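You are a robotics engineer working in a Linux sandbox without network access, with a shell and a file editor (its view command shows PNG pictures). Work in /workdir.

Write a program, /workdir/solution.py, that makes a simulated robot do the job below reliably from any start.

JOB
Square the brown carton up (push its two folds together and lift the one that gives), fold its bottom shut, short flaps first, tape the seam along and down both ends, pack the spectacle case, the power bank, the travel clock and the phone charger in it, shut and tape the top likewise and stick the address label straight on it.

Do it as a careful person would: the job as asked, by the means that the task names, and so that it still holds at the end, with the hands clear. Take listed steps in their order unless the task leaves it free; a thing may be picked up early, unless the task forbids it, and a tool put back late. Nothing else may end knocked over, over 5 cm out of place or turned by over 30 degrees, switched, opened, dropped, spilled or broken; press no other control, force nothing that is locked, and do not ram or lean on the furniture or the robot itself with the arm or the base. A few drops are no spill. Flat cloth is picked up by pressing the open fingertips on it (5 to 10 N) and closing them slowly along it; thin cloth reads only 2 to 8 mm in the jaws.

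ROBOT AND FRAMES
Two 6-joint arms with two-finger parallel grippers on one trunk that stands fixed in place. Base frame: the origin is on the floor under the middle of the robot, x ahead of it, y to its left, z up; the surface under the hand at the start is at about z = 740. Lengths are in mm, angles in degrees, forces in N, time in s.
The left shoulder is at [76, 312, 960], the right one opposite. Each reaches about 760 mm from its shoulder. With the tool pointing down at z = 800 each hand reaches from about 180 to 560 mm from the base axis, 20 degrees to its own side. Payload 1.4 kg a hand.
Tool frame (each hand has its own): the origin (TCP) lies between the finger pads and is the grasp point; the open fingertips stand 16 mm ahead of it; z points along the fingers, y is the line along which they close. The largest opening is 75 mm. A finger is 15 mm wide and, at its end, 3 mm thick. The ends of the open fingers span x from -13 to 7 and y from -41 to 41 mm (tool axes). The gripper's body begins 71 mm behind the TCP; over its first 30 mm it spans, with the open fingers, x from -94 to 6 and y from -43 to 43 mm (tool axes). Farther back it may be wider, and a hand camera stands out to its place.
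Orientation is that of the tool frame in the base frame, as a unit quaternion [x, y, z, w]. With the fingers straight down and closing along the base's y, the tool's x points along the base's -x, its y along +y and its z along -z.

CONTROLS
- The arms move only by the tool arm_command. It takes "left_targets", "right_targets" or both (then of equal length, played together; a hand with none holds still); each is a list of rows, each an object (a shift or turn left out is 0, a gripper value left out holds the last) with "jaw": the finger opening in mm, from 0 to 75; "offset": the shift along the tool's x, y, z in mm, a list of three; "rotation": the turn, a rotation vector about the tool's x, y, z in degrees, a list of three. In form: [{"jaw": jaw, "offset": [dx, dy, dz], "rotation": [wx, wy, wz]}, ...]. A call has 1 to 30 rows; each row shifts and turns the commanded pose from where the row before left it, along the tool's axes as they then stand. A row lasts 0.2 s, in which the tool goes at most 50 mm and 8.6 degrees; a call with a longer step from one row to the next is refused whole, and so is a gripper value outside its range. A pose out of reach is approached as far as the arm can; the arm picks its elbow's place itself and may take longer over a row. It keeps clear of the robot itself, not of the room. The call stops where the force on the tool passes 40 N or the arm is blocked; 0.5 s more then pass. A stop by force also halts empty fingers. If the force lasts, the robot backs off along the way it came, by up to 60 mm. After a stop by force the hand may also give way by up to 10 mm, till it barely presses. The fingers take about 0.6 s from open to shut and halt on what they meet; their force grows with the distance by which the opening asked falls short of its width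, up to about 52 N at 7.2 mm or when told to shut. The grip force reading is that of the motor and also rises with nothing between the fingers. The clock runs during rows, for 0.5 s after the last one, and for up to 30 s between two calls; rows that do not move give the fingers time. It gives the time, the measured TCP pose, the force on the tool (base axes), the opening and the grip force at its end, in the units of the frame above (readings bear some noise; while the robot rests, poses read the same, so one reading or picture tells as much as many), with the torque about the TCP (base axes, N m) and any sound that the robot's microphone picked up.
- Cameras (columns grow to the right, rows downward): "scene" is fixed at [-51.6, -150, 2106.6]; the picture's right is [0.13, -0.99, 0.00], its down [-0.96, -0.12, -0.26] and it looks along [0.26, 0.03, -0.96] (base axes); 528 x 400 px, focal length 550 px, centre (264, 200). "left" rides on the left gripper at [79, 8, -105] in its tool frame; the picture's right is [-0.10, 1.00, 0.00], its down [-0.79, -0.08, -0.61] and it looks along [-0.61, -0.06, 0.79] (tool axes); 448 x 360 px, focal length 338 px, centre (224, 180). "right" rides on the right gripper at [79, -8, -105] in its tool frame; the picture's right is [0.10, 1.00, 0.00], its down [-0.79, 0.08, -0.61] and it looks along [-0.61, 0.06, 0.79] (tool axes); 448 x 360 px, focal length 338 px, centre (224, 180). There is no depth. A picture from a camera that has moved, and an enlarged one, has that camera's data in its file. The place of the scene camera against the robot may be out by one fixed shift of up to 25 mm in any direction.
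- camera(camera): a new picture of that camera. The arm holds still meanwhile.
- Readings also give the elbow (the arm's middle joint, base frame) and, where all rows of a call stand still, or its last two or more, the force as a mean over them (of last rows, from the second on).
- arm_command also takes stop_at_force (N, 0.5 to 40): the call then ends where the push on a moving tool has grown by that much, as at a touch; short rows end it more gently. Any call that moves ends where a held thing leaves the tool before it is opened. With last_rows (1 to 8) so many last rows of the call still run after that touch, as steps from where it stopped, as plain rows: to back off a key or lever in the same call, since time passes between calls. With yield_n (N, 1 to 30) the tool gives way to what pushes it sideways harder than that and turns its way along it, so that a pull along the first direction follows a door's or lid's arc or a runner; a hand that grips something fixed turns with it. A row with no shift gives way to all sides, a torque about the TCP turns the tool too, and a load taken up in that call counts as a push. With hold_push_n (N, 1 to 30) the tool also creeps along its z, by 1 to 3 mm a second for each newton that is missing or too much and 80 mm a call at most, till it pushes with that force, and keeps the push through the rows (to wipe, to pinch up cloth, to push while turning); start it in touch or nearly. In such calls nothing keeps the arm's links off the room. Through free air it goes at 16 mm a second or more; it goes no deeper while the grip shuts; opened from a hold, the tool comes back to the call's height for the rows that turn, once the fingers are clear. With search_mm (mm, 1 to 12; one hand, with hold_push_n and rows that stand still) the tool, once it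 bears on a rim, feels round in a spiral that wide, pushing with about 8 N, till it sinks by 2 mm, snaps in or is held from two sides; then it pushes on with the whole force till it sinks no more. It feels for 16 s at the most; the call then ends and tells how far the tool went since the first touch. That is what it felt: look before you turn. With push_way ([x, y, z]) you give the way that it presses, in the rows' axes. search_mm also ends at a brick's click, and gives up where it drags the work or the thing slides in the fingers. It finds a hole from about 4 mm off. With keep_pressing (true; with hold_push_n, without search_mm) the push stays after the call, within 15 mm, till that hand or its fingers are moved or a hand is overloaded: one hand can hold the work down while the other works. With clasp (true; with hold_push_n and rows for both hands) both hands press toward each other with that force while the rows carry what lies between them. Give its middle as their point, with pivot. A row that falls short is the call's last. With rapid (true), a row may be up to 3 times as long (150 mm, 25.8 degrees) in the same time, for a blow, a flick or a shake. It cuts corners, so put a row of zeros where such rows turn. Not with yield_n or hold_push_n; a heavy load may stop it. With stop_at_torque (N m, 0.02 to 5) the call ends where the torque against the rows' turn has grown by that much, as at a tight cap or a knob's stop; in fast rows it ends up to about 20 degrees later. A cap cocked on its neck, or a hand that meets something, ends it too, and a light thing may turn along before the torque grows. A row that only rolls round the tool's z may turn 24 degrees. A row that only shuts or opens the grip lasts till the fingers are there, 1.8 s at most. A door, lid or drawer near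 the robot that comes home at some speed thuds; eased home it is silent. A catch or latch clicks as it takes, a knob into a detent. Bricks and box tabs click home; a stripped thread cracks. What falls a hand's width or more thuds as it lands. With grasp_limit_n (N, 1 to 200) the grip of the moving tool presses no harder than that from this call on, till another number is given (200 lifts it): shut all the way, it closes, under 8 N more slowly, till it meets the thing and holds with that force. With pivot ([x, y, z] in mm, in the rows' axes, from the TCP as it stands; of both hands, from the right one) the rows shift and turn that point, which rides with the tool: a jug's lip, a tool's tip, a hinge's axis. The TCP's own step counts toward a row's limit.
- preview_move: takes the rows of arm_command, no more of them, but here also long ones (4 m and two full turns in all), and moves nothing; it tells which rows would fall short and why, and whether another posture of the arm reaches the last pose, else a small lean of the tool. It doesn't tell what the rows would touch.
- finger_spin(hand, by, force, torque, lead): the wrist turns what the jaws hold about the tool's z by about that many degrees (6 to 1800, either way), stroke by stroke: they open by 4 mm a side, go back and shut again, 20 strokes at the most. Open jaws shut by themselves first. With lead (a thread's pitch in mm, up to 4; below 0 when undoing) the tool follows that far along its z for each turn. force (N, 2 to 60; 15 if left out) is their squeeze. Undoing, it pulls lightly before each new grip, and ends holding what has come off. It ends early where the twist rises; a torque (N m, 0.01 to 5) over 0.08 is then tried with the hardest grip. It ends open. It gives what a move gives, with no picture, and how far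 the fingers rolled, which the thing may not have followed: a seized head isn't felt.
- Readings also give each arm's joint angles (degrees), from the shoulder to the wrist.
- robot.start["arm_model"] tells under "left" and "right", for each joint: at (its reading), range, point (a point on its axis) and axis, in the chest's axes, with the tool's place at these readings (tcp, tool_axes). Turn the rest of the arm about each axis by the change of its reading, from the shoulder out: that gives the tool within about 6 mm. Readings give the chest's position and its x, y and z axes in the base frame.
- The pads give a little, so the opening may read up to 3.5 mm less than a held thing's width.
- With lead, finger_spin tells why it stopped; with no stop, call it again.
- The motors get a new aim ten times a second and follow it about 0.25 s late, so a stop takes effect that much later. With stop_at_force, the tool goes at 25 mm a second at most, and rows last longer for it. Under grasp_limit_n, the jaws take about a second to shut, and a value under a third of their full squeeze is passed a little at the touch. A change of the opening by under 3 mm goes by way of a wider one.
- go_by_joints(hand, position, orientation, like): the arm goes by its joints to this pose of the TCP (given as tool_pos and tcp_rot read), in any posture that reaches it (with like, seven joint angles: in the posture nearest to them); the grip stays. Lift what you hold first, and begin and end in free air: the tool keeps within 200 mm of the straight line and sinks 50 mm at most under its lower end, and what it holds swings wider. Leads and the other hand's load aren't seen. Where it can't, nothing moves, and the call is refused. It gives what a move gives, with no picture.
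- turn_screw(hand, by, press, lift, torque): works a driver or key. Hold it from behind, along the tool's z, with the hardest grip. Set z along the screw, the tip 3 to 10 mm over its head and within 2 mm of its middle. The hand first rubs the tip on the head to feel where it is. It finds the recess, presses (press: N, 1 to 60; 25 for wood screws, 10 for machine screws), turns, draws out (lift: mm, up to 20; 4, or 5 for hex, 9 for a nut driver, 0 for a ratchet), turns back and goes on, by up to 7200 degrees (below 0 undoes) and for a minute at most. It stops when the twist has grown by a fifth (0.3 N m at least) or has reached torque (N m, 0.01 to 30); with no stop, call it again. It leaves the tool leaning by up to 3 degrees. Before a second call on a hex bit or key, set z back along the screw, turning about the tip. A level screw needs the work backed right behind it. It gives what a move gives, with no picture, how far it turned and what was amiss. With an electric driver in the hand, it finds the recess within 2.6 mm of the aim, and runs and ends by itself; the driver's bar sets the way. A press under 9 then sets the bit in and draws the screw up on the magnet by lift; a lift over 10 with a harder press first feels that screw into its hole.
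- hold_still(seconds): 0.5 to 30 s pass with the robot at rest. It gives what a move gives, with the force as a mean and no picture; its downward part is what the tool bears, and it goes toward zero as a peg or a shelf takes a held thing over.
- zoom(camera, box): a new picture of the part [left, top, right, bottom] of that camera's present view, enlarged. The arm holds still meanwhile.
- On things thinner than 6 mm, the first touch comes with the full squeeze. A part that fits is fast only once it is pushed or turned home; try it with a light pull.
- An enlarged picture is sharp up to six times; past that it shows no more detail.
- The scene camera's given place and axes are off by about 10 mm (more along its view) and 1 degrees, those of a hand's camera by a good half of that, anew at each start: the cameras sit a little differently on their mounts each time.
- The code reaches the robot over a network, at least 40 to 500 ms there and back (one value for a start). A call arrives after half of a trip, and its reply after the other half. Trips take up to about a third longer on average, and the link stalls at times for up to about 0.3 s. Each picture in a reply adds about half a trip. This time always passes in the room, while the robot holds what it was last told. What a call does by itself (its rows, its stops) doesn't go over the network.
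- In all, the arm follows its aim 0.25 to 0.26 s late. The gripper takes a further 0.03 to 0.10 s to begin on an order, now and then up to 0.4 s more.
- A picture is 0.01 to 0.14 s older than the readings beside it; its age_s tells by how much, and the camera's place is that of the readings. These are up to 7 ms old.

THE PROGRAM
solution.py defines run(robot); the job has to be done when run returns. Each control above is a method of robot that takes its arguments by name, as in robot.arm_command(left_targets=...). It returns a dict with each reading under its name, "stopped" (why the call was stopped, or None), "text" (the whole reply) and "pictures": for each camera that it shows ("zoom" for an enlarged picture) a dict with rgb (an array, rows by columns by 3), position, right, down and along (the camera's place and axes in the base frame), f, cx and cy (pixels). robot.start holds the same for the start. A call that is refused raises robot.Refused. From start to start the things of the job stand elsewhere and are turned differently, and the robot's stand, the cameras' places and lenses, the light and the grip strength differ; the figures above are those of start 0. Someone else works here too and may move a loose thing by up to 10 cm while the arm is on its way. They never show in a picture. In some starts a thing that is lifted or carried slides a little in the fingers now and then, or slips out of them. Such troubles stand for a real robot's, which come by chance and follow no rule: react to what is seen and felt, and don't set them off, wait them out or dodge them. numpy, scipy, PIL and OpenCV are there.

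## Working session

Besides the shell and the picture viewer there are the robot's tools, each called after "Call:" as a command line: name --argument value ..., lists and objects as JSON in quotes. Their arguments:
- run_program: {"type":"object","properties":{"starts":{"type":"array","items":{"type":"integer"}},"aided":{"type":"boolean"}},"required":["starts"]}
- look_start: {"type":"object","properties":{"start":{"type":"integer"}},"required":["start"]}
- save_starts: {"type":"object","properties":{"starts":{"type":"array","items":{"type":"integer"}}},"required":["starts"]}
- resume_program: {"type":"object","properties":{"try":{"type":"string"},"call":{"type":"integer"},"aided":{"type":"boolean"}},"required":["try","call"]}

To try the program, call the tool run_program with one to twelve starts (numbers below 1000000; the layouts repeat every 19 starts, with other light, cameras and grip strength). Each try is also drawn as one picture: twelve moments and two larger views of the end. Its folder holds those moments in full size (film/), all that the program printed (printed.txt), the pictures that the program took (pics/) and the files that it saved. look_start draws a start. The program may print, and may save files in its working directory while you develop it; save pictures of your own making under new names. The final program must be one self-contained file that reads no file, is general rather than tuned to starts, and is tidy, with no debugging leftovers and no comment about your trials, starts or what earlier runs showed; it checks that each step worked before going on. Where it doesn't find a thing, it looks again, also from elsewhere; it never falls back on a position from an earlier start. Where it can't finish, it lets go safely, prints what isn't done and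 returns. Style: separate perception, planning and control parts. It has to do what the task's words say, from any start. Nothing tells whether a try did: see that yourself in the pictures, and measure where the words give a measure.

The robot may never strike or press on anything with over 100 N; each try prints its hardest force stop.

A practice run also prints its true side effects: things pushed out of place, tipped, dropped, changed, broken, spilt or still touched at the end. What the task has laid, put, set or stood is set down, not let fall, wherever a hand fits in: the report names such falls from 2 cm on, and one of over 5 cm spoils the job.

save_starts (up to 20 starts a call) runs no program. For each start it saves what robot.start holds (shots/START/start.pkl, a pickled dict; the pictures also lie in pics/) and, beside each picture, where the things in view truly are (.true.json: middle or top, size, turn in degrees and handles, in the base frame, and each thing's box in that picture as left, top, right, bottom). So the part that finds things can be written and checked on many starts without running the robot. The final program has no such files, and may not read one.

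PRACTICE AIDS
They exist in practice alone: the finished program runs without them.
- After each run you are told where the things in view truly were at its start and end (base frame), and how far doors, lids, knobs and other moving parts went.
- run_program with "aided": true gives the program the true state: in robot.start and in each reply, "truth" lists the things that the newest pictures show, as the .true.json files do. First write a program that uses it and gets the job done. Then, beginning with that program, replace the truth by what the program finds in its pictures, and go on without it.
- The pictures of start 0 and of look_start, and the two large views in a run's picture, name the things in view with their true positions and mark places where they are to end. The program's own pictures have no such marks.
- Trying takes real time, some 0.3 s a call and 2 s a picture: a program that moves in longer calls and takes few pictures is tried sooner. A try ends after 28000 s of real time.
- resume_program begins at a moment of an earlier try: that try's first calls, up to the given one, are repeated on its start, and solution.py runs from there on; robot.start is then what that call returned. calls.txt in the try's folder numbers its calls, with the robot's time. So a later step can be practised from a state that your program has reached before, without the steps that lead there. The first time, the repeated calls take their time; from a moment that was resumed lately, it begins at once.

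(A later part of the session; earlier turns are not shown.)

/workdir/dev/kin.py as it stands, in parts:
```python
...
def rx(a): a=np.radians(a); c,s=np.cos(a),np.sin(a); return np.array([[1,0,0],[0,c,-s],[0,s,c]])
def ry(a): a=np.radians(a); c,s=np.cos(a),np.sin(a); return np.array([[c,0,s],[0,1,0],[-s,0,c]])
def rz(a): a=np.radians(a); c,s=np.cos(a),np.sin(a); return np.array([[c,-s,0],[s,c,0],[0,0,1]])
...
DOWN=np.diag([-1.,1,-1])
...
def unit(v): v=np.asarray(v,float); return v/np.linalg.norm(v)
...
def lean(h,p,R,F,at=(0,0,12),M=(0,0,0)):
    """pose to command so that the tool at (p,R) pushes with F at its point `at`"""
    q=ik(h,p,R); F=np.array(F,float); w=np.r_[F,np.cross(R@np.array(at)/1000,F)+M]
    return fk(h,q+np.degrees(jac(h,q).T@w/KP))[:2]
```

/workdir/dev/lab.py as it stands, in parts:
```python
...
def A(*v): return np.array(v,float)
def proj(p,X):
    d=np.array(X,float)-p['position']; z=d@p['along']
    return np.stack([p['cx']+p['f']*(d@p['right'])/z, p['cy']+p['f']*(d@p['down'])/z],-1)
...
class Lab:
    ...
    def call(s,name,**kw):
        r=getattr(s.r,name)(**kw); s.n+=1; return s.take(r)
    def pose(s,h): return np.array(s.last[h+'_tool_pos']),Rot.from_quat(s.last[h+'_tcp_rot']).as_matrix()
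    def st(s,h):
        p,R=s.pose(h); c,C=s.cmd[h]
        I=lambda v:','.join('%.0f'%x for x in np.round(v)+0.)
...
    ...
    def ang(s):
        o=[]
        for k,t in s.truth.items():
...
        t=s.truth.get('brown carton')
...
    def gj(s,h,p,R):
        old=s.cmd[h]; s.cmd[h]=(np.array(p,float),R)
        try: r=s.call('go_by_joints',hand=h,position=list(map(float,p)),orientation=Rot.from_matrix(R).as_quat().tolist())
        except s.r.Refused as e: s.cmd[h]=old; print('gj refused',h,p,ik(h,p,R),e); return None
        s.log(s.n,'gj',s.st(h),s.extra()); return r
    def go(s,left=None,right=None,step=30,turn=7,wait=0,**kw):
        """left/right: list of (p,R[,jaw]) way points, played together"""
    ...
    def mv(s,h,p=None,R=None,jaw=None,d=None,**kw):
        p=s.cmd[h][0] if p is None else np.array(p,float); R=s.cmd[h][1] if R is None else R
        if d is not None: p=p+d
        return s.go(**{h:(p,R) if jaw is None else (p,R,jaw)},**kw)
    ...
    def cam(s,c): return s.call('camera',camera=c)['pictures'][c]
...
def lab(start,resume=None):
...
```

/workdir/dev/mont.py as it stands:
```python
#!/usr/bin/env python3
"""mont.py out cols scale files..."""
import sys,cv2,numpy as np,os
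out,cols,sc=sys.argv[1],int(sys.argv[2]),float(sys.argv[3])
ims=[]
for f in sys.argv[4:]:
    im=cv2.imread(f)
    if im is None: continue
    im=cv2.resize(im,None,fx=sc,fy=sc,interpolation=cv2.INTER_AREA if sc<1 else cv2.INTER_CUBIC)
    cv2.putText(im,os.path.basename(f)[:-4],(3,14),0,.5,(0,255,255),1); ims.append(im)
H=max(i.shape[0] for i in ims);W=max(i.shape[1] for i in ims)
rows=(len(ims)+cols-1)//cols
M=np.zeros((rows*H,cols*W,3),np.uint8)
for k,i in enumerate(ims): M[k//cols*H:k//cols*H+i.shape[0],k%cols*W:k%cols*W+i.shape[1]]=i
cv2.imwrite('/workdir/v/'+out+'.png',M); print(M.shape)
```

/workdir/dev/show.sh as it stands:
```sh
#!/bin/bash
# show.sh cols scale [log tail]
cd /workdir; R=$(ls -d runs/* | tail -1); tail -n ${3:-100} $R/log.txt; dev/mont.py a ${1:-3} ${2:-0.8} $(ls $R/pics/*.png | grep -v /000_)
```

```bash
/workdir/dev/show.sh 6 0.5 | cut -c1-150; grep -E "^(1[5-9]|2[7-9]|3[01]|39|4[0-2]|5[1-6]|6[3-8]) " /workdir/runs/013_start9/log.txt | sed -E 's/ [er]-?[0-9]+,-?[0-9]+,-?[0-9]+//g' | cut -c1-110
```

```text
9 gj r p340,-437,798 e0,-2,-2 r0,0,0 F4,-5,-1 w0 
10 gj l p343,-11,806 e3,-1,6 r0,-1,0 F-2,1,3 w0 
11 l p343,-12,755 e3,-2,8 r0,-1,0 F1,0,4 w0 ; r p342,-440,755 e2,-5,8 r-1,0,0 F-2,-1,5 w0 bw:178 lw:2 
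12 l p342,-13,755 e2,0,3 r0,-1,0 F-2,2,1 w0 ; r p342,-439,755 e2,-7,3 r-1,-1,0 F3,-4,3 w0 bw:178 lw:2 
13 l p342,-14,755 e2,2,3 r0,-1,0 F-4,3,2 w0 ; r p342,-439,755 e2,-10,4 r-1,-1,0 F2,-5,2 w0 bw:178 lw:2 
14 l p341,-34,755 e1,4,3 r0,0,0 F-2,4,2 w0 ; r p346,-425,756 e6,-24,4 r-5,-1,0 F2,-7,4 w0 bw:178 lw:2 
15 l p340,-37,757 e-10,44,-23 r10,3,2 F-2,8,1 w0 ; r p345,-420,757 e17,-38,-4 r-10,-4,1 F-1,-6,1 w0 bw:178 lw:2 
16 l p340,-37,757 e-11,45,-24 r10,3,2 F-2,7,0 w0 ; r p343,-420,761 e14,-38,-12 r-9,-3,1 F1,-6,-3 w0 bw:178 lw:2 
17 l p340,-37,757 e-11,45,-25 r10,3,2 F-3,7,1 w0 ; r p341,-419,775 e12,-37,-11 r-9,-3,1 F1,-6,-2 w0 bw:178 lw:2 
18 l p340,-40,758 e-15,85,-57 r20,6,4 F0,12,1 w0 ; r p341,-417,778 e27,-69,-18 r-17,-7,2 F2,-14,-2 w0 bw:178 lw:2 
19 l p340,-34,756 e-16,118,-87 r28,7,6 F-1,2,-1 w0 ; r p346,-432,776 e42,-106,-30 r-27,-11,4 F0,-2,2 w0 bw:178 lw:2 stopped in row 24 (left hand): the
(200, 1584, 3)
15 l p342,-29,755 F1,11,0 w0 ; r p343,-416,753 F-2,-7,0 w0 bw:178 lw:2 
16 l p342,-30,756 F0,13,0 w0 ; r p341,-415,772 F3,-14,-3 w0 bw:178 lw:2 
17 l p336,-26,754 F-3,0,2 w0 ; r p342,-421,772 F1,-1,-1 w0 bw:178 lw:2 stopped in row 15 (left hand): the forc
18 l p353,-80,804 F-2,3,2 w0 ; r p326,-356,812 F1,-2,1 w0 bw:178 lw:2 
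19 l p349,-48,770 F0,-1,4 w0 ; r p337,-390,769 F3,0,-1 w0 bw:178 lw:2 
27 l p338,-32,754 F1,10,0 w0 ; r p343,-420,760 F1,-10,-2 w0 bw:177.8 lw:2.2 
28 l p339,-33,754 F0,13,0 w0 ; r p341,-418,778 F0,-13,-2 w0 bw:170.6 lw:9.4 
29 l p333,-28,752 F-3,3,1 w0 ; r p346,-424,788 F2,-2,0 w0 bw:177.9 lw:2.1 stopped in row 16 (right hand): the 
30 l p351,-86,806 F-4,4,3 w0 ; r p326,-356,821 F0,-3,0 w0 bw:177.9 lw:2.1 
31 l p344,-52,769 F0,0,1 w0 ; r p338,-390,777 F1,1,2 w0 bw:177.9 lw:2.1 
39 l p339,-82,786 F3,-1,-4 w0 ; r p316,-373,787 F-2,0,1 w0 bw:178 lw:2 
40 l p341,-96,803 F1,-1,0 w0 ; r p310,-361,810 F1,-3,-3 w0 bw:178 lw:2 
41 l p320,-172,925 F0,2,0 w0 ; r p298,-292,877 F0,0,2 w0 bw:178 lw:2 
42 l p342,-95,809 F-2,0,2 w0 ; r p316,-368,809 F4,-4,-4 w0 bw:178 lw:2 
51 l p338,-57,757 F3,4,0 w0 ; r p334,-440,760 F-3,-5,1 w0 bw:176.3 lw:3.7 
52 l p338,-59,758 F0,12,-1 w0 ; r p331,-438,777 F0,-11,0 w0 bw:169.7 lw:10.3 
53 l p331,-48,770 F-5,7,2 w0 ; r p333,-448,785 F0,-1,2 w0 bw:177.8 lw:2.2 stopped in row 18 (left hand): the a
54 l p358,-128,811 F-3,4,1 w0 ; r p315,-379,803 F1,-2,1 w0 bw:177.8 lw:2.2 
55 l p348,-81,769 F1,-2,2 w0 ; r p332,-423,765 F-4,5,3 w0 bw:178 lw:2 
56 l p343,-50,779 F4,-4,-3 w0 ; r p332,-451,782 F-1,2,-2 w0 bw:178 lw:2 
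63 l p334,-70,759 F0,7,1 w0 ; r p337,-453,757 F-1,-7,0 w0 bw:177 lw:3.1 
64 l p334,-71,760 F0,12,0 w0 ; r p334,-450,775 F1,-12,0 w0 bw:170 lw:10 
65 l p323,-54,770 F-6,7,1 w0 ; r p335,-452,785 F0,-1,1 w0 bw:178 lw:2 stopped in row 16 (left hand): the arm w
66 l p354,-148,803 F-6,8,2 w0 ; r p318,-389,810 F0,-2,0 w0 bw:178 lw:2 
67 l p341,-90,765 F0,1,2 w0 ; r p331,-428,768 F-2,5,4 w0 bw:178 lw:2 
68 l p336,-57,777 F3,-4,-2 w0 ; r p332,-454,785 F4,-3,-4 w0 bw:178 lw:2 
```

```bash
cd /workdir; cat > solution.py <<'EOF'
import sys; sys.path.insert(0,'/workdir/dev')
from lab import *
@lab(9,('013_start9',8))
def run(L):
    RL=rx(-35)@ry(-10)@DOWN; RR=rx(35)@ry(-10)@DOWN
    for F,hr in ((0,0),(3,0),(10,3),(10,5),(10,7),(10,8)):
        c=A(*L.truth['inside']['top']); x=c[0]+43; yl=c[1]+110; yr=c[1]-260
        L.gj('right',[x,yr-30,790],RR); L.gj('left',[x,yl+25,790],RL)
        L.go(left=([x,yl+25,745],RL),right=([x,yr-30,745],RR),step=7)
        zl=L.pose('left')[0][2]; zr=L.pose('right')[0][2]+hr
        for i in range(2):
            L.go(left=(L.cmd['left'][0]+[0,-3,zl-L.pose('left')[0][2]+6*(i==0)],RL),right=(L.cmd['right'][0]+[0,3,zr-L.pose('right')[0][2]+6*(i==0)],RR),step=15)
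        L.go(left=(L.cmd['left'][0]+[0,-14,0],RL),right=(L.cmd['right'][0]+[0,16,0],RR),step=5)
        Pl=L.pose('left')[0];Pr=L.pose('right')[0]
        def both(F,d,**kw):
            pl=Pl; pr=Pr+d; u=unit(pl-pr)
            L.go(left=lean('left',pl,RL,-F*u+A(0,0,-2)),right=lean('right',pr,RR,F*u),step=8,turn=3,**kw)
        both(F,0);both(F,[0,2,25])
        print(F,'h',round(Pl[2]-zl,1),round(Pr[2]-zr+hr,1),L.n,L.st('right'),L.ang(),L.truth['back wall']['centre'])
        if L.truth['left wall']['now']>5: break
        both(F,0)
        L.go(left=(Pl+[0,15,10],RL),right=(Pr+[0,-15,10],RR))
    for th in (20,40,60,75):
        a=np.radians(th); both(2,[0,150*(1-np.cos(a)),145*np.sin(a)])
        print(L.n,L.st('left'),L.st('right'),L.ang())
    L.cam('scene');L.cam('right');L.cam('left')
EOF
```

```text
(no output)
```

Call:
resume_program --try "013_start9" --call 8 --aided true

```text
start 9: the program ran to its end; ended at 99 s after 67 calls; force stops 0; side effects: none; picture: runs/016_start9/film.png
truly, at the start (base frame, mm): spectacle case middle [219.0, 194.0, 757.0], turned 149.0 degrees; brown carton inside top [295.0, -145.0, 818.0], turned -90.0 degrees; power bank middle [363.0, 45.0, 751.0], turned 102.0 degrees; travel clock middle [380.0, 220.0, 753.0], turned 115.0 degrees; phone charger middle [497.0, 243.0, 754.0], turned 21.0 degrees; address label middle [510.0, 120.0, 815.0], turned -90.0 degrees; brown carton left bottom flap middle [255.0, -110.0, 748.0], turned to 0.0 degrees (shut 90.0, open 0.0); brown carton left wall middle [340.0, -110.0, 748.0], turned to 2.0 degrees (shut 90.0, open 0.0); brown carton front bottom flap middle [251.0, -145.0, 742.0], turned to 0.0 degrees (shut 90.0, open 0.0); brown carton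 left top flap middle [425.0, -110.0, 748.0], turned to 0.0 degrees (shut 90.0, open 0.0); brown carton back wall middle [340.0, -295.0, 751.0], turned to 178.0 degrees (shut 90.0, open 0.0); brown carton back bottom flap middle [251.0, -295.0, 751.0], turned to 0.0 degrees (shut 90.0, open 0.0); brown carton front top flap middle [429.0, -145.0, 742.0], turned to 0.0 degrees (shut 90.0, open 0.0); brown carton back top flap middle [429.0, -295.0, 751.0], turned to 0.0 degrees (shut 90.0, open 0.0); carton leaflet middle [569.0, -210.0, 883.0], turned -90.0 degrees; label feeder middle [536.0, 120.0, 777.0], turned -90.0 degrees
truly, at the end (base frame, mm): brown carton middle [335.0, -169.0, 742.0], turned -89.0 degrees; spectacle case middle [219.0, 194.0, 757.0], turned 149.0 degrees; brown carton inside top [290.0, -170.0, 818.0], turned -89.0 degrees; power bank middle [363.0, 45.0, 751.0], turned 102.0 degrees; phone charger middle [497.0, 243.0, 754.0], turned 21.0 degrees; address label middle [510.0, 120.0, 815.0], turned -90.0 degrees; brown carton left wall middle [334.0, -134.0, 748.0], turned to 2.0 degrees (shut 90.0, open 0.0); brown carton left top flap middle [419.0, -132.0, 748.0], turned to 0.0 degrees (shut 90.0, open 0.0); brown carton left bottom flap middle [249.0, -135.0, 748.0], turned to 0.0 degrees (shut 90.0, open 0.0); brown carton back wall middle [338.0, -319.0, 751.0], turned to 178.0 degrees (shut 90.0, open 0.0); brown carton front top flap middle [424.0, -167.0, 742.0], turned to 0.0 degrees (shut 90.0, open 0.0); brown carton front bottom flap middle [246.0, -171.0, 742.0], turned to 0.0 degrees (shut 90.0, open 0.0); brown carton back bottom flap middle [249.0, -320.0, 751.0], turned to 0.1 degrees (shut 90.0, open 0.0); brown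 carton back top flap middle [427.0, -317.0, 751.0], turned to 0.1 degrees (shut 90.0, open 0.0); carton leaflet middle [569.0, -210.0, 883.0], turned -90.0 degrees; label feeder middle [536.0, 120.0, 777.0], turned -90.0 degrees
truly, parts that move: brown carton left bottom flap turns from 90 (shut) to 0 (open) degrees: 0 at the start, 0 to 0 on the way, 0 at the end; brown carton left wall turns from 90 (shut) to 0 (open) degrees: 2 at the start, 2 to 3 on the way, 2 at the end; brown carton front bottom flap turns from 90 (shut) to 0 (open) degrees: 0 at the start, 0 to 0 on the way, 0 at the end; brown carton left top flap turns from 90 (shut) to 0 (open) degrees: 0 at the start, 0 to 0 on the way, 0 at the end; brown carton back wall turns from 90 (shut) to 0 (open) degrees: 178 at the start, 177 to 178 on the way, 178 at the end; brown carton back bottom flap turns from 90 (shut) to 0 (open) degrees: 0 at the start, 0 to 0.1 on the way, 0.1 at the end; brown carton front top flap turns from 90 (shut) to 0 (open) degrees: 0 at the start, 0 to 0 on the way, 0 at the end; brown carton back top flap turns from 90 (shut) to 0 (open) degrees: 0 at the start, 0 to 0.1 on the way, 0.1 at the end
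0 h 2.4 0.4 16 r p337,-424,771 e-5,1,-6 r0,1,0 F1,-1,-3 w0 bw:178 lw:2 [340.0, -297.0, 751.0]
3 h 2.2 0.8 26 r p339,-423,771 e1,-9,-11 r-2,-1,0 F0,-3,-2 w0 bw:178 lw:2 [340.0, -299.0, 763.0]
10 h 2.0 0.7 36 r p336,-420,770 e15,-45,-23 r-11,-5,2 F1,-9,-2 w0 bw:178 lw:2 [340.0, -299.0, 763.0]
10 h 2.2 3.5 46 r p337,-420,773 e15,-45,-24 r-11,-5,2 F0,-9,-3 w0 bw:178 lw:2 [340.0, -298.0, 763.0]
10 h 2.9 7.6 56 r p335,-420,778 e14,-44,-23 r-11,-5,2 F2,-12,-4 w0 bw:177.2 lw:2.8 [338.0, -298.0, 764.0]
10 h 1.5 9.7 66 r p318,-378,796 e-1,-2,-6 r-1,0,0 F1,-2,-2 w0 bw:178 lw:2 [338.0, -319.0, 751.0]
69 l p334,-29,754 e0,3,2 r0,0,0 F-2,2,2 w0 r p330,-407,808 e-1,-2,-5 r0,1,0 F-2,0,-1 w0 bw:178 lw:2
70 l p334,-30,755 e-1,2,1 r0,0,0 F-2,2,2 w0 r p333,-384,852 e1,-4,-5 r0,0,0 F3,-4,-1 w0 bw:178 lw:2
71 l p337,-32,756 e2,1,2 r0,0,0 F-1,0,2 w0 r p333,-346,883 e1,-4,-5 r0,0,0 F5,-5,-1 w0 bw:178 lw:2
72 l p337,-32,756 e1,1,2 r0,0,0 F-2,2,2 w0 r p332,-309,899 e0,-3,-3 r0,1,0 F5,-3,1 w0 bw:178 lw:2
real 51 calls 75
```

```bash
/workdir/dev/show.sh 3 0.7 0
```

```text
(280, 1110, 3)
```

View /workdir/v/a.png

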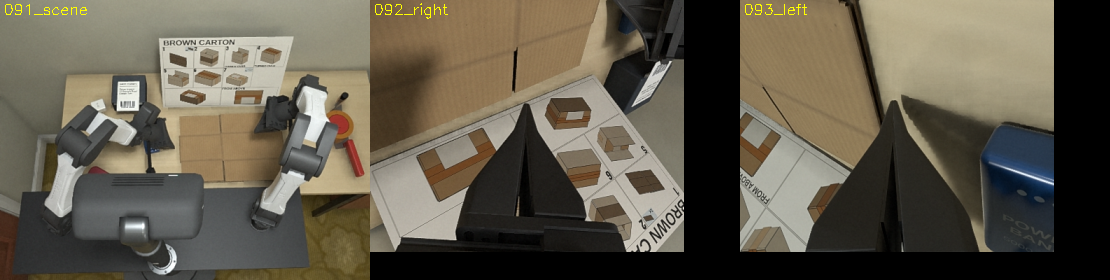

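```bash
cd /workdir; cat > solution.py <<'EOF'
import sys; sys.path.insert(0,'/workdir/dev')
from lab import *
@lab(9,('016_start9',56))
def run(L):
    RL=rx(-35)@ry(-10)@DOWN; RR=rx(35)@ry(-10)@DOWN
    Pl=L.pose('left')[0];Pr=L.pose('right')[0]-[0,0,20]
    def both(F,d,RL=RL,dl=0,**kw):
        pl=Pl+dl; pr=Pr+d; u=unit(pl-pr)
        L.go(left=lean('left',pl,RL,-F*u+A(0,0,-2)),right=lean('right',pr,RR,F*u),step=8,turn=3,**kw)
        print(L.n,L.st('left'),L.st('right'),L.ang())
    both(18,[0,0,25],wait=5); both(5,[0,0,25])
    def arc(th,F=2,**kw):
        a=np.radians(th); both(F,[0,150*(1-np.cos(a)),140*np.sin(a)],**kw)
    arc(20);arc(40)
    k=dict(RL=rx(-55)@ry(-10)@DOWN,dl=A(0,0,3))
    arc(60,**k);arc(75,**k);arc(90,**k)
    L.cam('scene');L.cam('right');L.cam('left')
    def back():
        p=L.cmd['right'][0].copy()
        for i in range(4):
            L.mv('right',d=[0,-25,-5],step=8);print(L.n,L.st('right'),L.ang())
        L.call('hold_still',seconds=10);print(L.ang())
        L.mv('right',p,step=8)
    back()
    arc(105,**k);arc(120,**k)
    L.call('hold_still',seconds=5)
    L.cam('scene');L.cam('right');L.cam('left')
    back()
EOF
```

```text
(no output)
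```

Call:
resume_program --try "016_start9" --call 56 --aided true

```text
start 9: the program ran to its end; ended at 140 s after 28 calls; force stops 0; side effects: lost carton left is still touched; picture: runs/017_start9/film.png
truly, at the start (base frame, mm): spectacle case middle [219.0, 194.0, 757.0], turned 149.0 degrees; brown carton inside top [295.0, -145.0, 818.0], turned -90.0 degrees; power bank middle [363.0, 45.0, 751.0], turned 102.0 degrees; travel clock middle [380.0, 220.0, 753.0], turned 115.0 degrees; phone charger middle [497.0, 243.0, 754.0], turned 21.0 degrees; address label middle [510.0, 120.0, 815.0], turned -90.0 degrees; brown carton left bottom flap middle [255.0, -110.0, 748.0], turned to 0.0 degrees (shut 90.0, open 0.0); brown carton left wall middle [340.0, -110.0, 748.0], turned to 2.0 degrees (shut 90.0, open 0.0); brown carton front bottom flap middle [251.0, -145.0, 742.0], turned to 0.0 degrees (shut 90.0, open 0.0); brown carton left top flap middle [425.0, -110.0, 748.0], turned to 0.0 degrees (shut 90.0, open 0.0); brown carton back wall middle [340.0, -295.0, 751.0], turned to 178.0 degrees (shut 90.0, open 0.0); brown carton back bottom flap middle [251.0, -295.0, 751.0], turned to 0.0 degrees (shut 90.0, open 0.0); brown carton front top flap middle [429.0, -145.0, 742.0], turned to 0.0 degrees (shut 90.0, open 0.0); brown carton back top flap middle [429.0, -295.0, 751.0], turned to 0.0 degrees (shut 90.0, open 0.0); carton leaflet middle [569.0, -210.0, 883.0], turned -90.0 degrees; label feeder middle [536.0, 120.0, 777.0], turned -90.0 degrees
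truly, at the end (base frame, mm): brown carton middle [337.0, -153.0, 745.0], turned -89.0 degrees; spectacle case middle [219.0, 194.0, 757.0], turned 149.0 degrees; brown carton inside top [292.0, -156.0, 822.0], turned -89.0 degrees; power bank middle [363.0, 44.0, 751.0], turned 102.0 degrees; travel clock middle [380.0, 220.0, 753.0], turned 115.0 degrees; phone charger middle [497.0, 243.0, 754.0], turned 21.0 degrees; address label middle [510.0, 120.0, 815.0], turned -90.0 degrees; brown carton left wall middle [336.0, -105.0, 793.0], turned to 34.7 degrees (shut 90.0, open 0.0); brown carton back wall middle [339.0, -279.0, 830.0], turned to 145.3 degrees (shut 90.0, open 0.0); brown carton left bottom flap middle [251.0, -106.0, 793.0], turned to 0.0 degrees (shut 90.0, open 0.0); brown carton left top flap middle [421.0, -104.0, 793.0], turned to 0.0 degrees (shut 90.0, open 0.0); brown carton back bottom flap middle [250.0, -280.0, 830.0], turned to 0.1 degrees (shut 90.0, open 0.0); brown carton back top flap middle [427.0, -278.0, 830.0], turned to 0.1 degrees (shut 90.0, open 0.0); brown carton front bottom flap middle [248.0, -154.0, 745.0], turned to 0.0 degrees (shut 90.0, open 0.0); brown carton front top flap middle [426.0, -151.0, 745.0], turned to 0.0 degrees (shut 90.0, open 0.0); brown carton right bottom flap middle [254.0, -328.0, 783.0], turned to -0.0 degrees (shut 90.0, open 0.0)
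truly, parts that move: brown carton left bottom flap turns from 90 (shut) to 0 (open) degrees: 0 at the start, 0 to 0 on the way, 0 at the end; brown carton left wall turns from 90 (shut) to 0 (open) degrees: 2 at the start, 2 to 92.3 on the way, 34.7 at the end; brown carton front bottom flap turns from 90 (shut) to 0 (open) degrees: 0 at the start, 0 to 0.1 on the way, 0 at the end; brown carton left top flap turns from 90 (shut) to 0 (open) degrees: 0 at the start, 0 to 0 on the way, 0 at the end; brown carton back wall turns from 90 (shut) to 0 (open) degrees: 178 at the start, 87.8 to 178 on the way, 145.3 at the end; brown carton back bottom flap turns from 90 (shut) to 0 (open) degrees: 0 at the start, 0 to 0.1 on the way, 0.1 at the end; brown carton front top flap turns from 90 (shut) to 0 (open) degrees: 0 at the start, 0 to 0 on the way, 0 at the end; brown carton back top flap turns from 90 (shut) to 0 (open) degrees: 0 at the start, 0 to 0.1 on the way, 0.1 at the end
57 l p337,-33,756 e-5,72,-65 r17,6,7 F0,17,0 w0 r p332,-415,780 e23,-72,-36 r-18,-9,4 F1,-17,-1 w0 bw:169.7 lw:10.3
58 l p337,-30,754 e-1,18,-11 r4,1,1 F-2,7,2 w0 r p334,-420,780 e7,-23,-10 r-6,-2,1 F-1,-5,-1 w0 bw:170.8 lw:9.2
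59 l p337,-29,753 e2,5,-1 r1,0,0 F0,2,3 w0 r p337,-419,798 e5,-17,-10 r-3,-2,0 F0,-4,-2 w0 bw:173.7 lw:6.3
60 l p337,-28,753 e1,7,-2 r1,0,0 F-1,4,2 w0 r p348,-407,841 e16,-30,-9 r-6,-5,0 F4,-10,-2 w0 bw:173.7 lw:6.3
61 l p338,-24,753 e3,9,-4 r2,1,2 F0,4,5 w0 r p343,-364,872 e11,-25,-8 r-6,-3,1 F4,-7,1 w0 bw:129.8 lw:50.2
62 l p338,-24,753 e3,9,-4 r2,1,1 F1,3,3 w0 r p341,-316,896 e8,-12,3 r-2,-2,-1 F3,-6,4 w0 bw:106.9 lw:73.1
63 l p338,-24,753 e3,9,-5 r2,1,2 F0,5,3 w0 r p341,-268,904 e8,-2,6 r1,-2,-1 F4,-5,5 w0 bw:87.8 lw:92.2
67 r p340,-288,902 e8,3,9 r1,-2,-1 F-3,1,5 w0 bw:94.8 lw:85.2 rw:85.2 C339,-147,745 y-89 t2
68 r p339,-313,897 e7,2,9 r1,-2,-1 F-2,1,3 w0 bw:105.1 lw:74.9 rw:74.9 C339,-147,745 y-89 t2
69 r p339,-341,886 e7,0,3 r0,-2,0 F-2,2,1 w0 bw:116.5 lw:63.5 rw:63.5 C338,-147,745 y-89 t2
70 r p333,-362,878 e0,3,1 r0,0,0 F-5,7,-1 w0 bw:144.7 lw:35.3 rw:35.3 C337,-150,745 y-89 t2
bw:145.2 lw:34.8 rw:34.8 C337,-151,746 y-89 t2
73 l p338,-29,755 e2,4,-2 r1,0,1 F-1,2,3 w0 r p334,-229,891 e2,-2,-1 r0,0,0 F3,-3,0 w0 bw:145.3 lw:34.7 rw:34.7 C337,-151,746 y-89 t2
74 l p338,-29,755 e2,4,-3 r1,0,1 F0,2,3 w0 r p334,-193,878 e1,-1,-1 r0,0,0 F3,-2,0 w0 bw:145.3 lw:34.7 rw:34.7 C337,-151,746 y-89 t2
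79 r p333,-217,874 e0,-1,0 r0,0,0 F-4,2,0 w0 bw:145.3 lw:34.7 C337,-152,745 y-89 t2
80 r p331,-242,868 e-2,0,-1 r-1,0,0 F-3,2,-1 w0 bw:145.3 lw:34.7 C337,-152,745 y-89 t2
81 r p331,-267,862 e-2,0,-2 r-1,0,0 F-6,4,-1 w0 bw:145.3 lw:34.7 C337,-152,745 y-89 t2
82 r p331,-292,858 e-1,0,-1 r-1,0,0 F-2,3,0 w0 bw:145.3 lw:34.7 C337,-152,745 y-89 t2
bw:145.3 lw:34.7 C337,-153,745 y-89 t2
real 53 calls 84
```

```bash
/workdir/dev/show.sh 3 0.7 0
```

```text
(560, 1110, 3)
```

View /workdir/v/a.png

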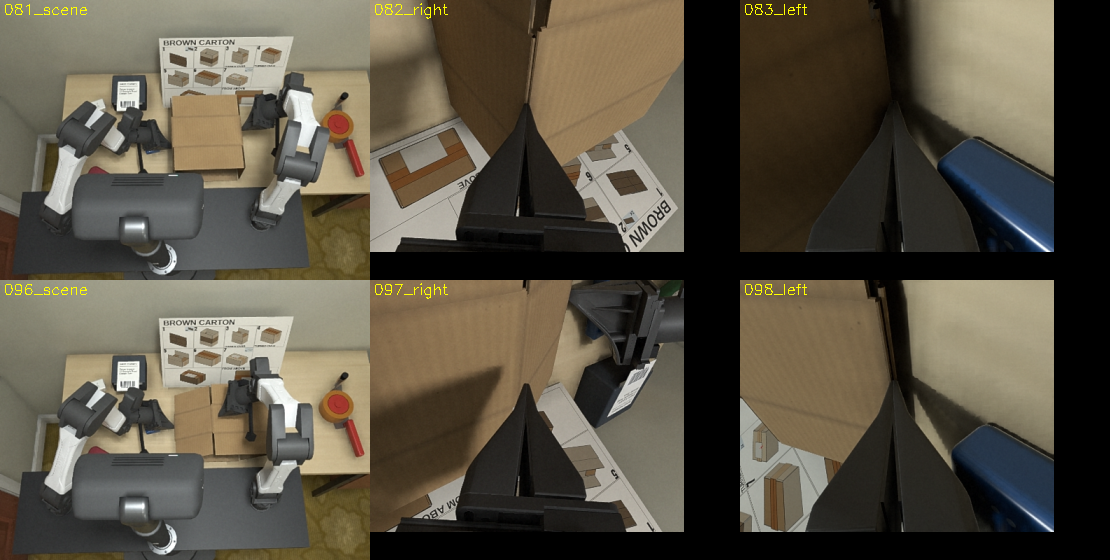

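```bash
cd /workdir
cat > dev/t.py <<'EOF'
from lab import *
def load(f):
    p=json.load(open(f+'.json')); p={k:np.array(v) if isinstance(v,list) else v for k,v in p.items()}; p['bgr']=cv2.imread(f+'.png'); return p
def ortho(p,c,z,yaw,w,h,s):
    u,v=np.meshgrid(np.arange(w*s)/s-w/2,np.arange(h*s)/s-h/2)
    X=np.stack([u,-v,0*u],-1)@rz(yaw).T+[c[0],c[1],z]; q=proj(p,X).astype(np.float32)
    im=cv2.remap(p['bgr'],q[...,0],q[...,1],cv2.INTER_CUBIC)
    for x in range(-160,161,20):
        for y in range(-80,81,20): cv2.circle(im,(int((x+w/2)*s),int((h/2-y)*s)),2 if x%100 or y else 4,(255,255,0),-1)
    return im
if __name__=='__main__':
  p=load('../runs/005_start9/pics/007_zoom')
  cv2.imwrite('../v/a.png',np.vstack([ortho(p,(378,-543),z,5,380,170,3) for z in (796,742)]))
EOF
cd dev; cp t.py pic.py; python3 t.py
```

```text
(no output)
```

View /workdir/v/a.png

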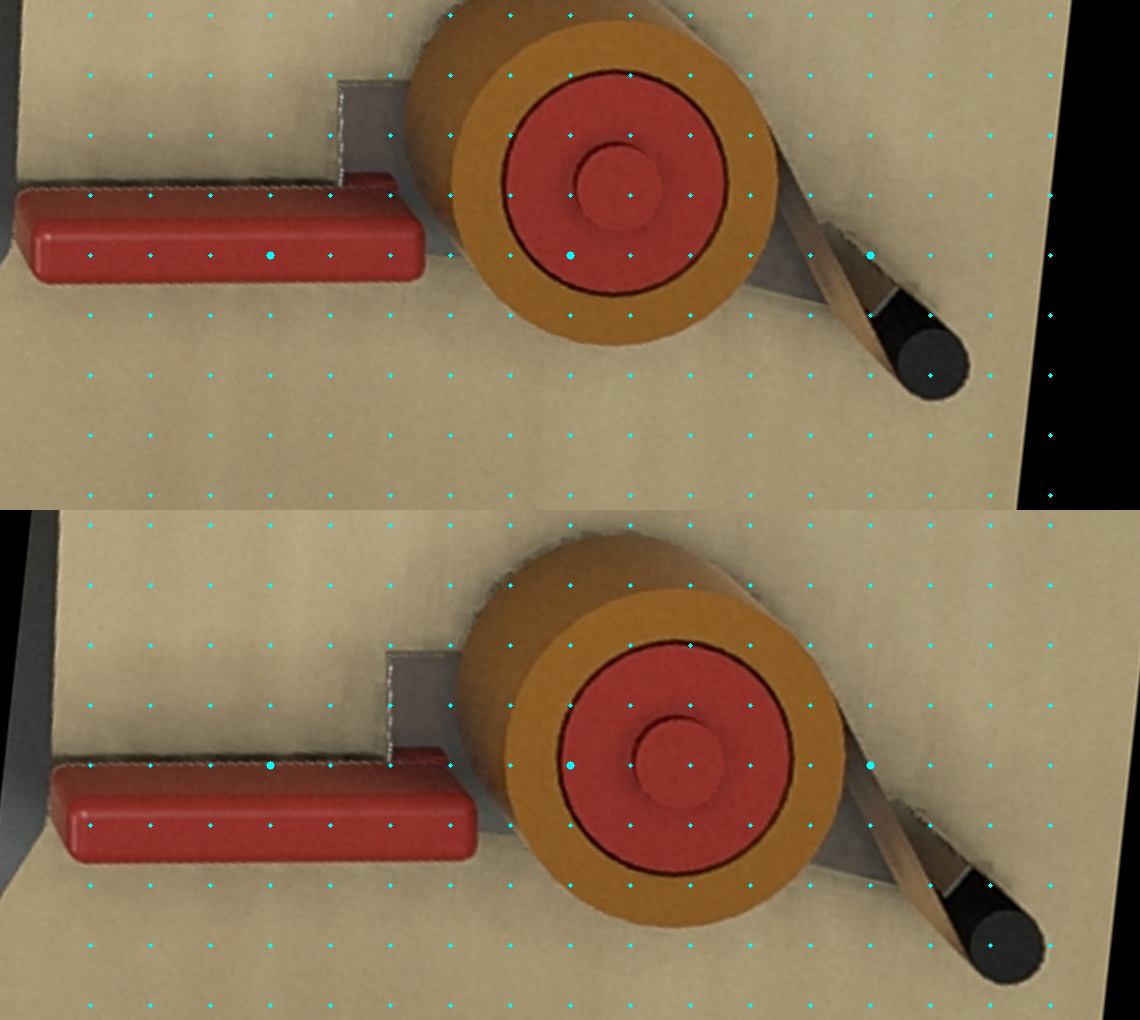

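```bash
cd /workdir; ls; ls dev runs; cat dev/kin.py; cat dev/lab.py
```

```text
dev
pics
runs
shots
solution.py
start0
v
dev:
__pycache__
k0.py
kin.py
lab.py
mont.py
pic.py
show.sh
t.py

runs:
002_start1
003_start9
004_start9
005_start9
006_start9
007_start9
008_start2
009_start9
010_start9
011_start9
012_start9
013_start9
014_start9
015_start9
016_start9
017_start9
import numpy as np
from scipy.spatial.transform import Rotation as Rot
SIDE={'left':1,'right':-1}
LIM=np.array([[-148,173],[-88,118],[2,175],[-88,88],[2,178],[-118,118]],float)
def rx(a): a=np.radians(a); c,s=np.cos(a),np.sin(a); return np.array([[1,0,0],[0,c,-s],[0,s,c]])
def ry(a): a=np.radians(a); c,s=np.cos(a),np.sin(a); return np.array([[c,0,s],[0,1,0],[-s,0,c]])
def rz(a): a=np.radians(a); c,s=np.cos(a),np.sin(a); return np.array([[c,-s,0],[s,c,0],[0,0,1]])
R0=np.array([[0,0,1],[0,1,0],[-1,0,0.]])
DOWN=np.diag([-1.,1,-1])
L2=np.hypot(245,60); A2=np.degrees(np.arctan2(60,245))
def unit(v): v=np.asarray(v,float); return v/np.linalg.norm(v)
def frame(z,x):
    z=unit(z); x=np.asarray(x,float); x=unit(x-z*(x@z)); return np.column_stack([x,np.cross(z,x),z])
def fk(h,q):
    s=SIDE[h]; b=np.array([60,300*s,960.]); R=rz(-s*q[0])
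    sh=b+R@[20,0,0]; R=R@ry(q[1]); el=sh+R@[0,0,264]; R=R@ry(q[2]-90); w0=el+R@[245,0,60]
    R=R@ry(q[3]); w=w0+R@[74,0,0]; R=R@rz(s*(q[4]-90))@rx(-s*q[5])@R0
    return w+R@[44,0,166.3],R,(sh,el,w0,w)
def ik(h,p,R):
    s=SIDE[h]; w=np.asarray(p,float)-R@[44,0,166.3]-[60,300*s,960]
    az=np.degrees(np.arctan2(w[1],w[0])); M=rz(-az)@R@R0.T; z=M[:,0]
    b=np.degrees(np.arcsin(np.clip(z[1],-1,1))); a=np.degrees(np.arctan2(-z[2],z[0]))
    if a<-120:a+=360
    N=rz(-b)@ry(-a)@M; roll=np.degrees(np.arctan2(N[2,1],N[1,1]))
    r=np.hypot(w[0],w[1])-20-74*np.cos(np.radians(a)); hh=w[2]+74*np.sin(np.radians(a)); d=np.hypot(r,hh)
    c=(d*d-264**2-L2**2)/(2*264*L2)
    if abs(c)>1: return None
    bend=np.arccos(c); q2=np.degrees(np.arctan2(r,hh)-np.arctan2(L2*np.sin(bend),264+L2*np.cos(bend)))
    q3=np.degrees(bend)+A2
    return np.array([-s*az,q2,q3,a-q2-(q3-90),90+s*b,-s*roll])
def margin(h,p,R):
    q=ik(h,p,R)
    if q is None: return -99
    return min((q-LIM[:,0]).min(),(LIM[:,1]-q).min(),q[2]-A2-5)
def jac(h,q):
    """6x6: tool twist (m, rad) per rad"""
    p,R,_=fk(h,q); J=np.zeros((6,6))
    for i in range(6):
        d=np.array(q,float); d[i]+=.01; p2,R2,_=fk(h,d)
        J[:3,i]=(p2-p)/1000/np.radians(.01); J[3:,i]=Rot.from_matrix(R2@R.T).as_rotvec()/np.radians(.01)
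    return J
KP=np.array([80,80,80,10,10,10.])
def lean(h,p,R,F,at=(0,0,12),M=(0,0,0)):
    """pose to command so that the tool at (p,R) pushes with F at its point `at`"""
    q=ik(h,p,R); F=np.array(F,float); w=np.r_[F,np.cross(R@np.array(at)/1000,F)+M]
    return fk(h,q+np.degrees(jac(h,q).T@w/KP))[:2]
"""experiment helpers (development only)"""
from kin import *
import json,time,pickle,os,cv2
np.set_printoptions(precision=1,suppress=True,linewidth=170)
def A(*v): return np.array(v,float)
def proj(p,X):
    d=np.array(X,float)-p['position']; z=d@p['along']
    return np.stack([p['cx']+p['f']*(d@p['right'])/z, p['cy']+p['f']*(d@p['down'])/z],-1)
def rv(R): return np.degrees(Rot.from_matrix(R).as_rotvec())
def rot(v): return Rot.from_rotvec(np.radians(v)).as_matrix()
class Lab:
    def __init__(s,robot):
        s.r=robot; s.last=robot.start; s.truth={}; s.t0=time.time(); s.f=open('log.txt','w'); s.hist=[]; s.n=0
        s.cmd={h:s.pose(h) for h in SIDE} if 'left_tool_pos' in s.last else {}
        s.take(robot.start)
    def restore(s,run,call):
        H=pickle.load(open(f'/workdir/runs/{run}/hist.pkl','rb'))
        e=[e for e in H if e['n']==call][-1]; s.cmd=dict(e['cmd']); s.n=call; s.truth=dict(e['truth']); s.last=e['last']
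        s.hist=[e for e in H if e['n']<=call]
    def log(s,*a): print(*a,file=s.f,flush=True)
    def take(s,r):
        if 'left_tool_pos' in r: s.last={k:v for k,v in r.items() if k not in('pictures','truth')}
        for t in r.get('truth') or []: s.truth[t['name'].replace('brown carton ','')]=dict(t,n=s.n)
        s.hist.append(dict(n=s.n,cmd=dict(s.cmd),truth=dict(s.truth),last=s.last))
        return r
    def done(s):
        pickle.dump(s.hist,open('hist.pkl','wb')); print('real',round(time.time()-s.t0),'calls',s.n)
    def call(s,name,**kw):
        r=getattr(s.r,name)(**kw); s.n+=1; return s.take(r)
    def pose(s,h): return np.array(s.last[h+'_tool_pos']),Rot.from_quat(s.last[h+'_tcp_rot']).as_matrix()
    def st(s,h):
        p,R=s.pose(h); c,C=s.cmd[h]
        I=lambda v:','.join('%.0f'%x for x in np.round(v)+0.)
        return f"{h[0]} p{I(p)} e{I(p-c)} r{I(rv(R@C.T))} F{I(s.last[h+'_force'])} w{s.last[h+'_width']:.0f}"
    def extra(s):
        return ' | '.join(l for l in s.last['text'].split('\n') if not l.startswith(('left_','right_','chest','clock','left joints','right joints','stops so far')))
    def ang(s):
        o=[]
        for k,t in s.truth.items():
            if 'now' in t and t['n']==s.n and abs(t['now'])>1: o.append(''.join(w[0] for w in k.split())+':%g'%t['now'])
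        t=s.truth.get('brown carton')
        return ' '.join(sorted(o))+(" C%d,%d,%d y%d t%d"%(*t['centre'],t['yaw'],t['tilt']) if t and t['n']==s.n else '')
    def gj(s,h,p,R):
        old=s.cmd[h]; s.cmd[h]=(np.array(p,float),R)
        try: r=s.call('go_by_joints',hand=h,position=list(map(float,p)),orientation=Rot.from_matrix(R).as_quat().tolist())
        except s.r.Refused as e: s.cmd[h]=old; print('gj refused',h,p,ik(h,p,R),e); return None
        s.log(s.n,'gj',s.st(h),s.extra()); return r
    def go(s,left=None,right=None,step=30,turn=7,wait=0,**kw):
        """left/right: list of (p,R[,jaw]) way points, played together"""
        W={h:(w if isinstance(w,list) else [w]) for h,w in(('left',left),('right',right)) if w is not None}
        rows={h:[] for h in W}; poses={h:[] for h in W}; cur=dict(s.cmd); worst={h:99 for h in W}
        for k in range(len(next(iter(W.values())))):
            n=1
            for h in W: n=max(n,int(np.ceil(max(np.linalg.norm(W[h][k][0]-cur[h][0])/step,np.linalg.norm(rv(cur[h][1].T@W[h][k][1]))/turn))))
            for h in W:
                p0,R0_=cur[h]; w=W[h][k]; d=rv(R0_.T@w[1]); pp,RR=p0,R0_
                for i in range(1,n+1):
                    p=p0+(np.array(w[0],float)-p0)*i/n; R=R0_@rot(d*i/n)
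                    row={'offset':(RR.T@(p-pp)).tolist(),'rotation':(d/n).tolist()}
                    if len(w)>2: row['jaw']=w[2]
                    rows[h].append(row); poses[h].append((p,R)); pp,RR=p,R
                    m=margin(h,p,R)
                    if m<min(0,worst[h]): worst[h]=m; bad=(h,p,ik(h,p,R))
                cur[h]=(pp,RR)
        if min(worst.values())<0: print('UNREACH',s.n+1,bad)
        for h in W: rows[h]+=[{'offset':[0,0,0]}]*wait; poses[h]+=[poses[h][-1]]*wait
        N=len(rows[h])
        for a in range(0,N,30):
            for h in W: s.cmd[h]=poses[h][min(N,a+30)-1]
            r=s.call('arm_command',**{h+'_targets':rows[h][a:a+30] for h in W},**kw)
            s.log(s.n,' ; '.join(s.st(h) for h in W),s.ang(),s.extra())
            if r['stopped']:
                print(s.n,'STOP',r['stopped'])
                for h in W: s.cmd[h]=s.pose(h)
                s.hist[-1]['cmd']=dict(s.cmd)
                break
        return r
    def mv(s,h,p=None,R=None,jaw=None,d=None,**kw):
        p=s.cmd[h][0] if p is None else np.array(p,float); R=s.cmd[h][1] if R is None else R
        if d is not None: p=p+d
        return s.go(**{h:(p,R) if jaw is None else (p,R,jaw)},**kw)
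    def jaw(s,h,w,**kw):
        r=s.call('arm_command',**{h+'_targets':[{'jaw':w}]},**kw); s.log(s.n,'jaw',s.st(h),s.last[h+'_grip_force'],s.ang(),s.extra()); return r
    def cam(s,c): return s.call('camera',camera=c)['pictures'][c]
    def zoomat(s,X,rad,scene=None):
        p=scene or s.scene; u=proj(p,X); k=rad*p['f']/np.linalg.norm(np.array(X)-p['position'])
        b=[max(0,u[0]-k*1.32),max(0,u[1]-k),min(528,u[0]+k*1.32),min(400,u[1]+k)]
        return s.call('zoom',camera='scene',box=[int(v) for v in b])['pictures']['zoom']
def lab(start,resume=None):
    def deco(fn):
        def run(robot):
            L=Lab(robot); L.scene=pickle.load(open(f'/workdir/shots/{start}/start.pkl','rb'))['pictures']['scene']
            if resume: L.restore(*resume)
            try: fn(L)
            finally: L.done()
        return run
    return deco
```

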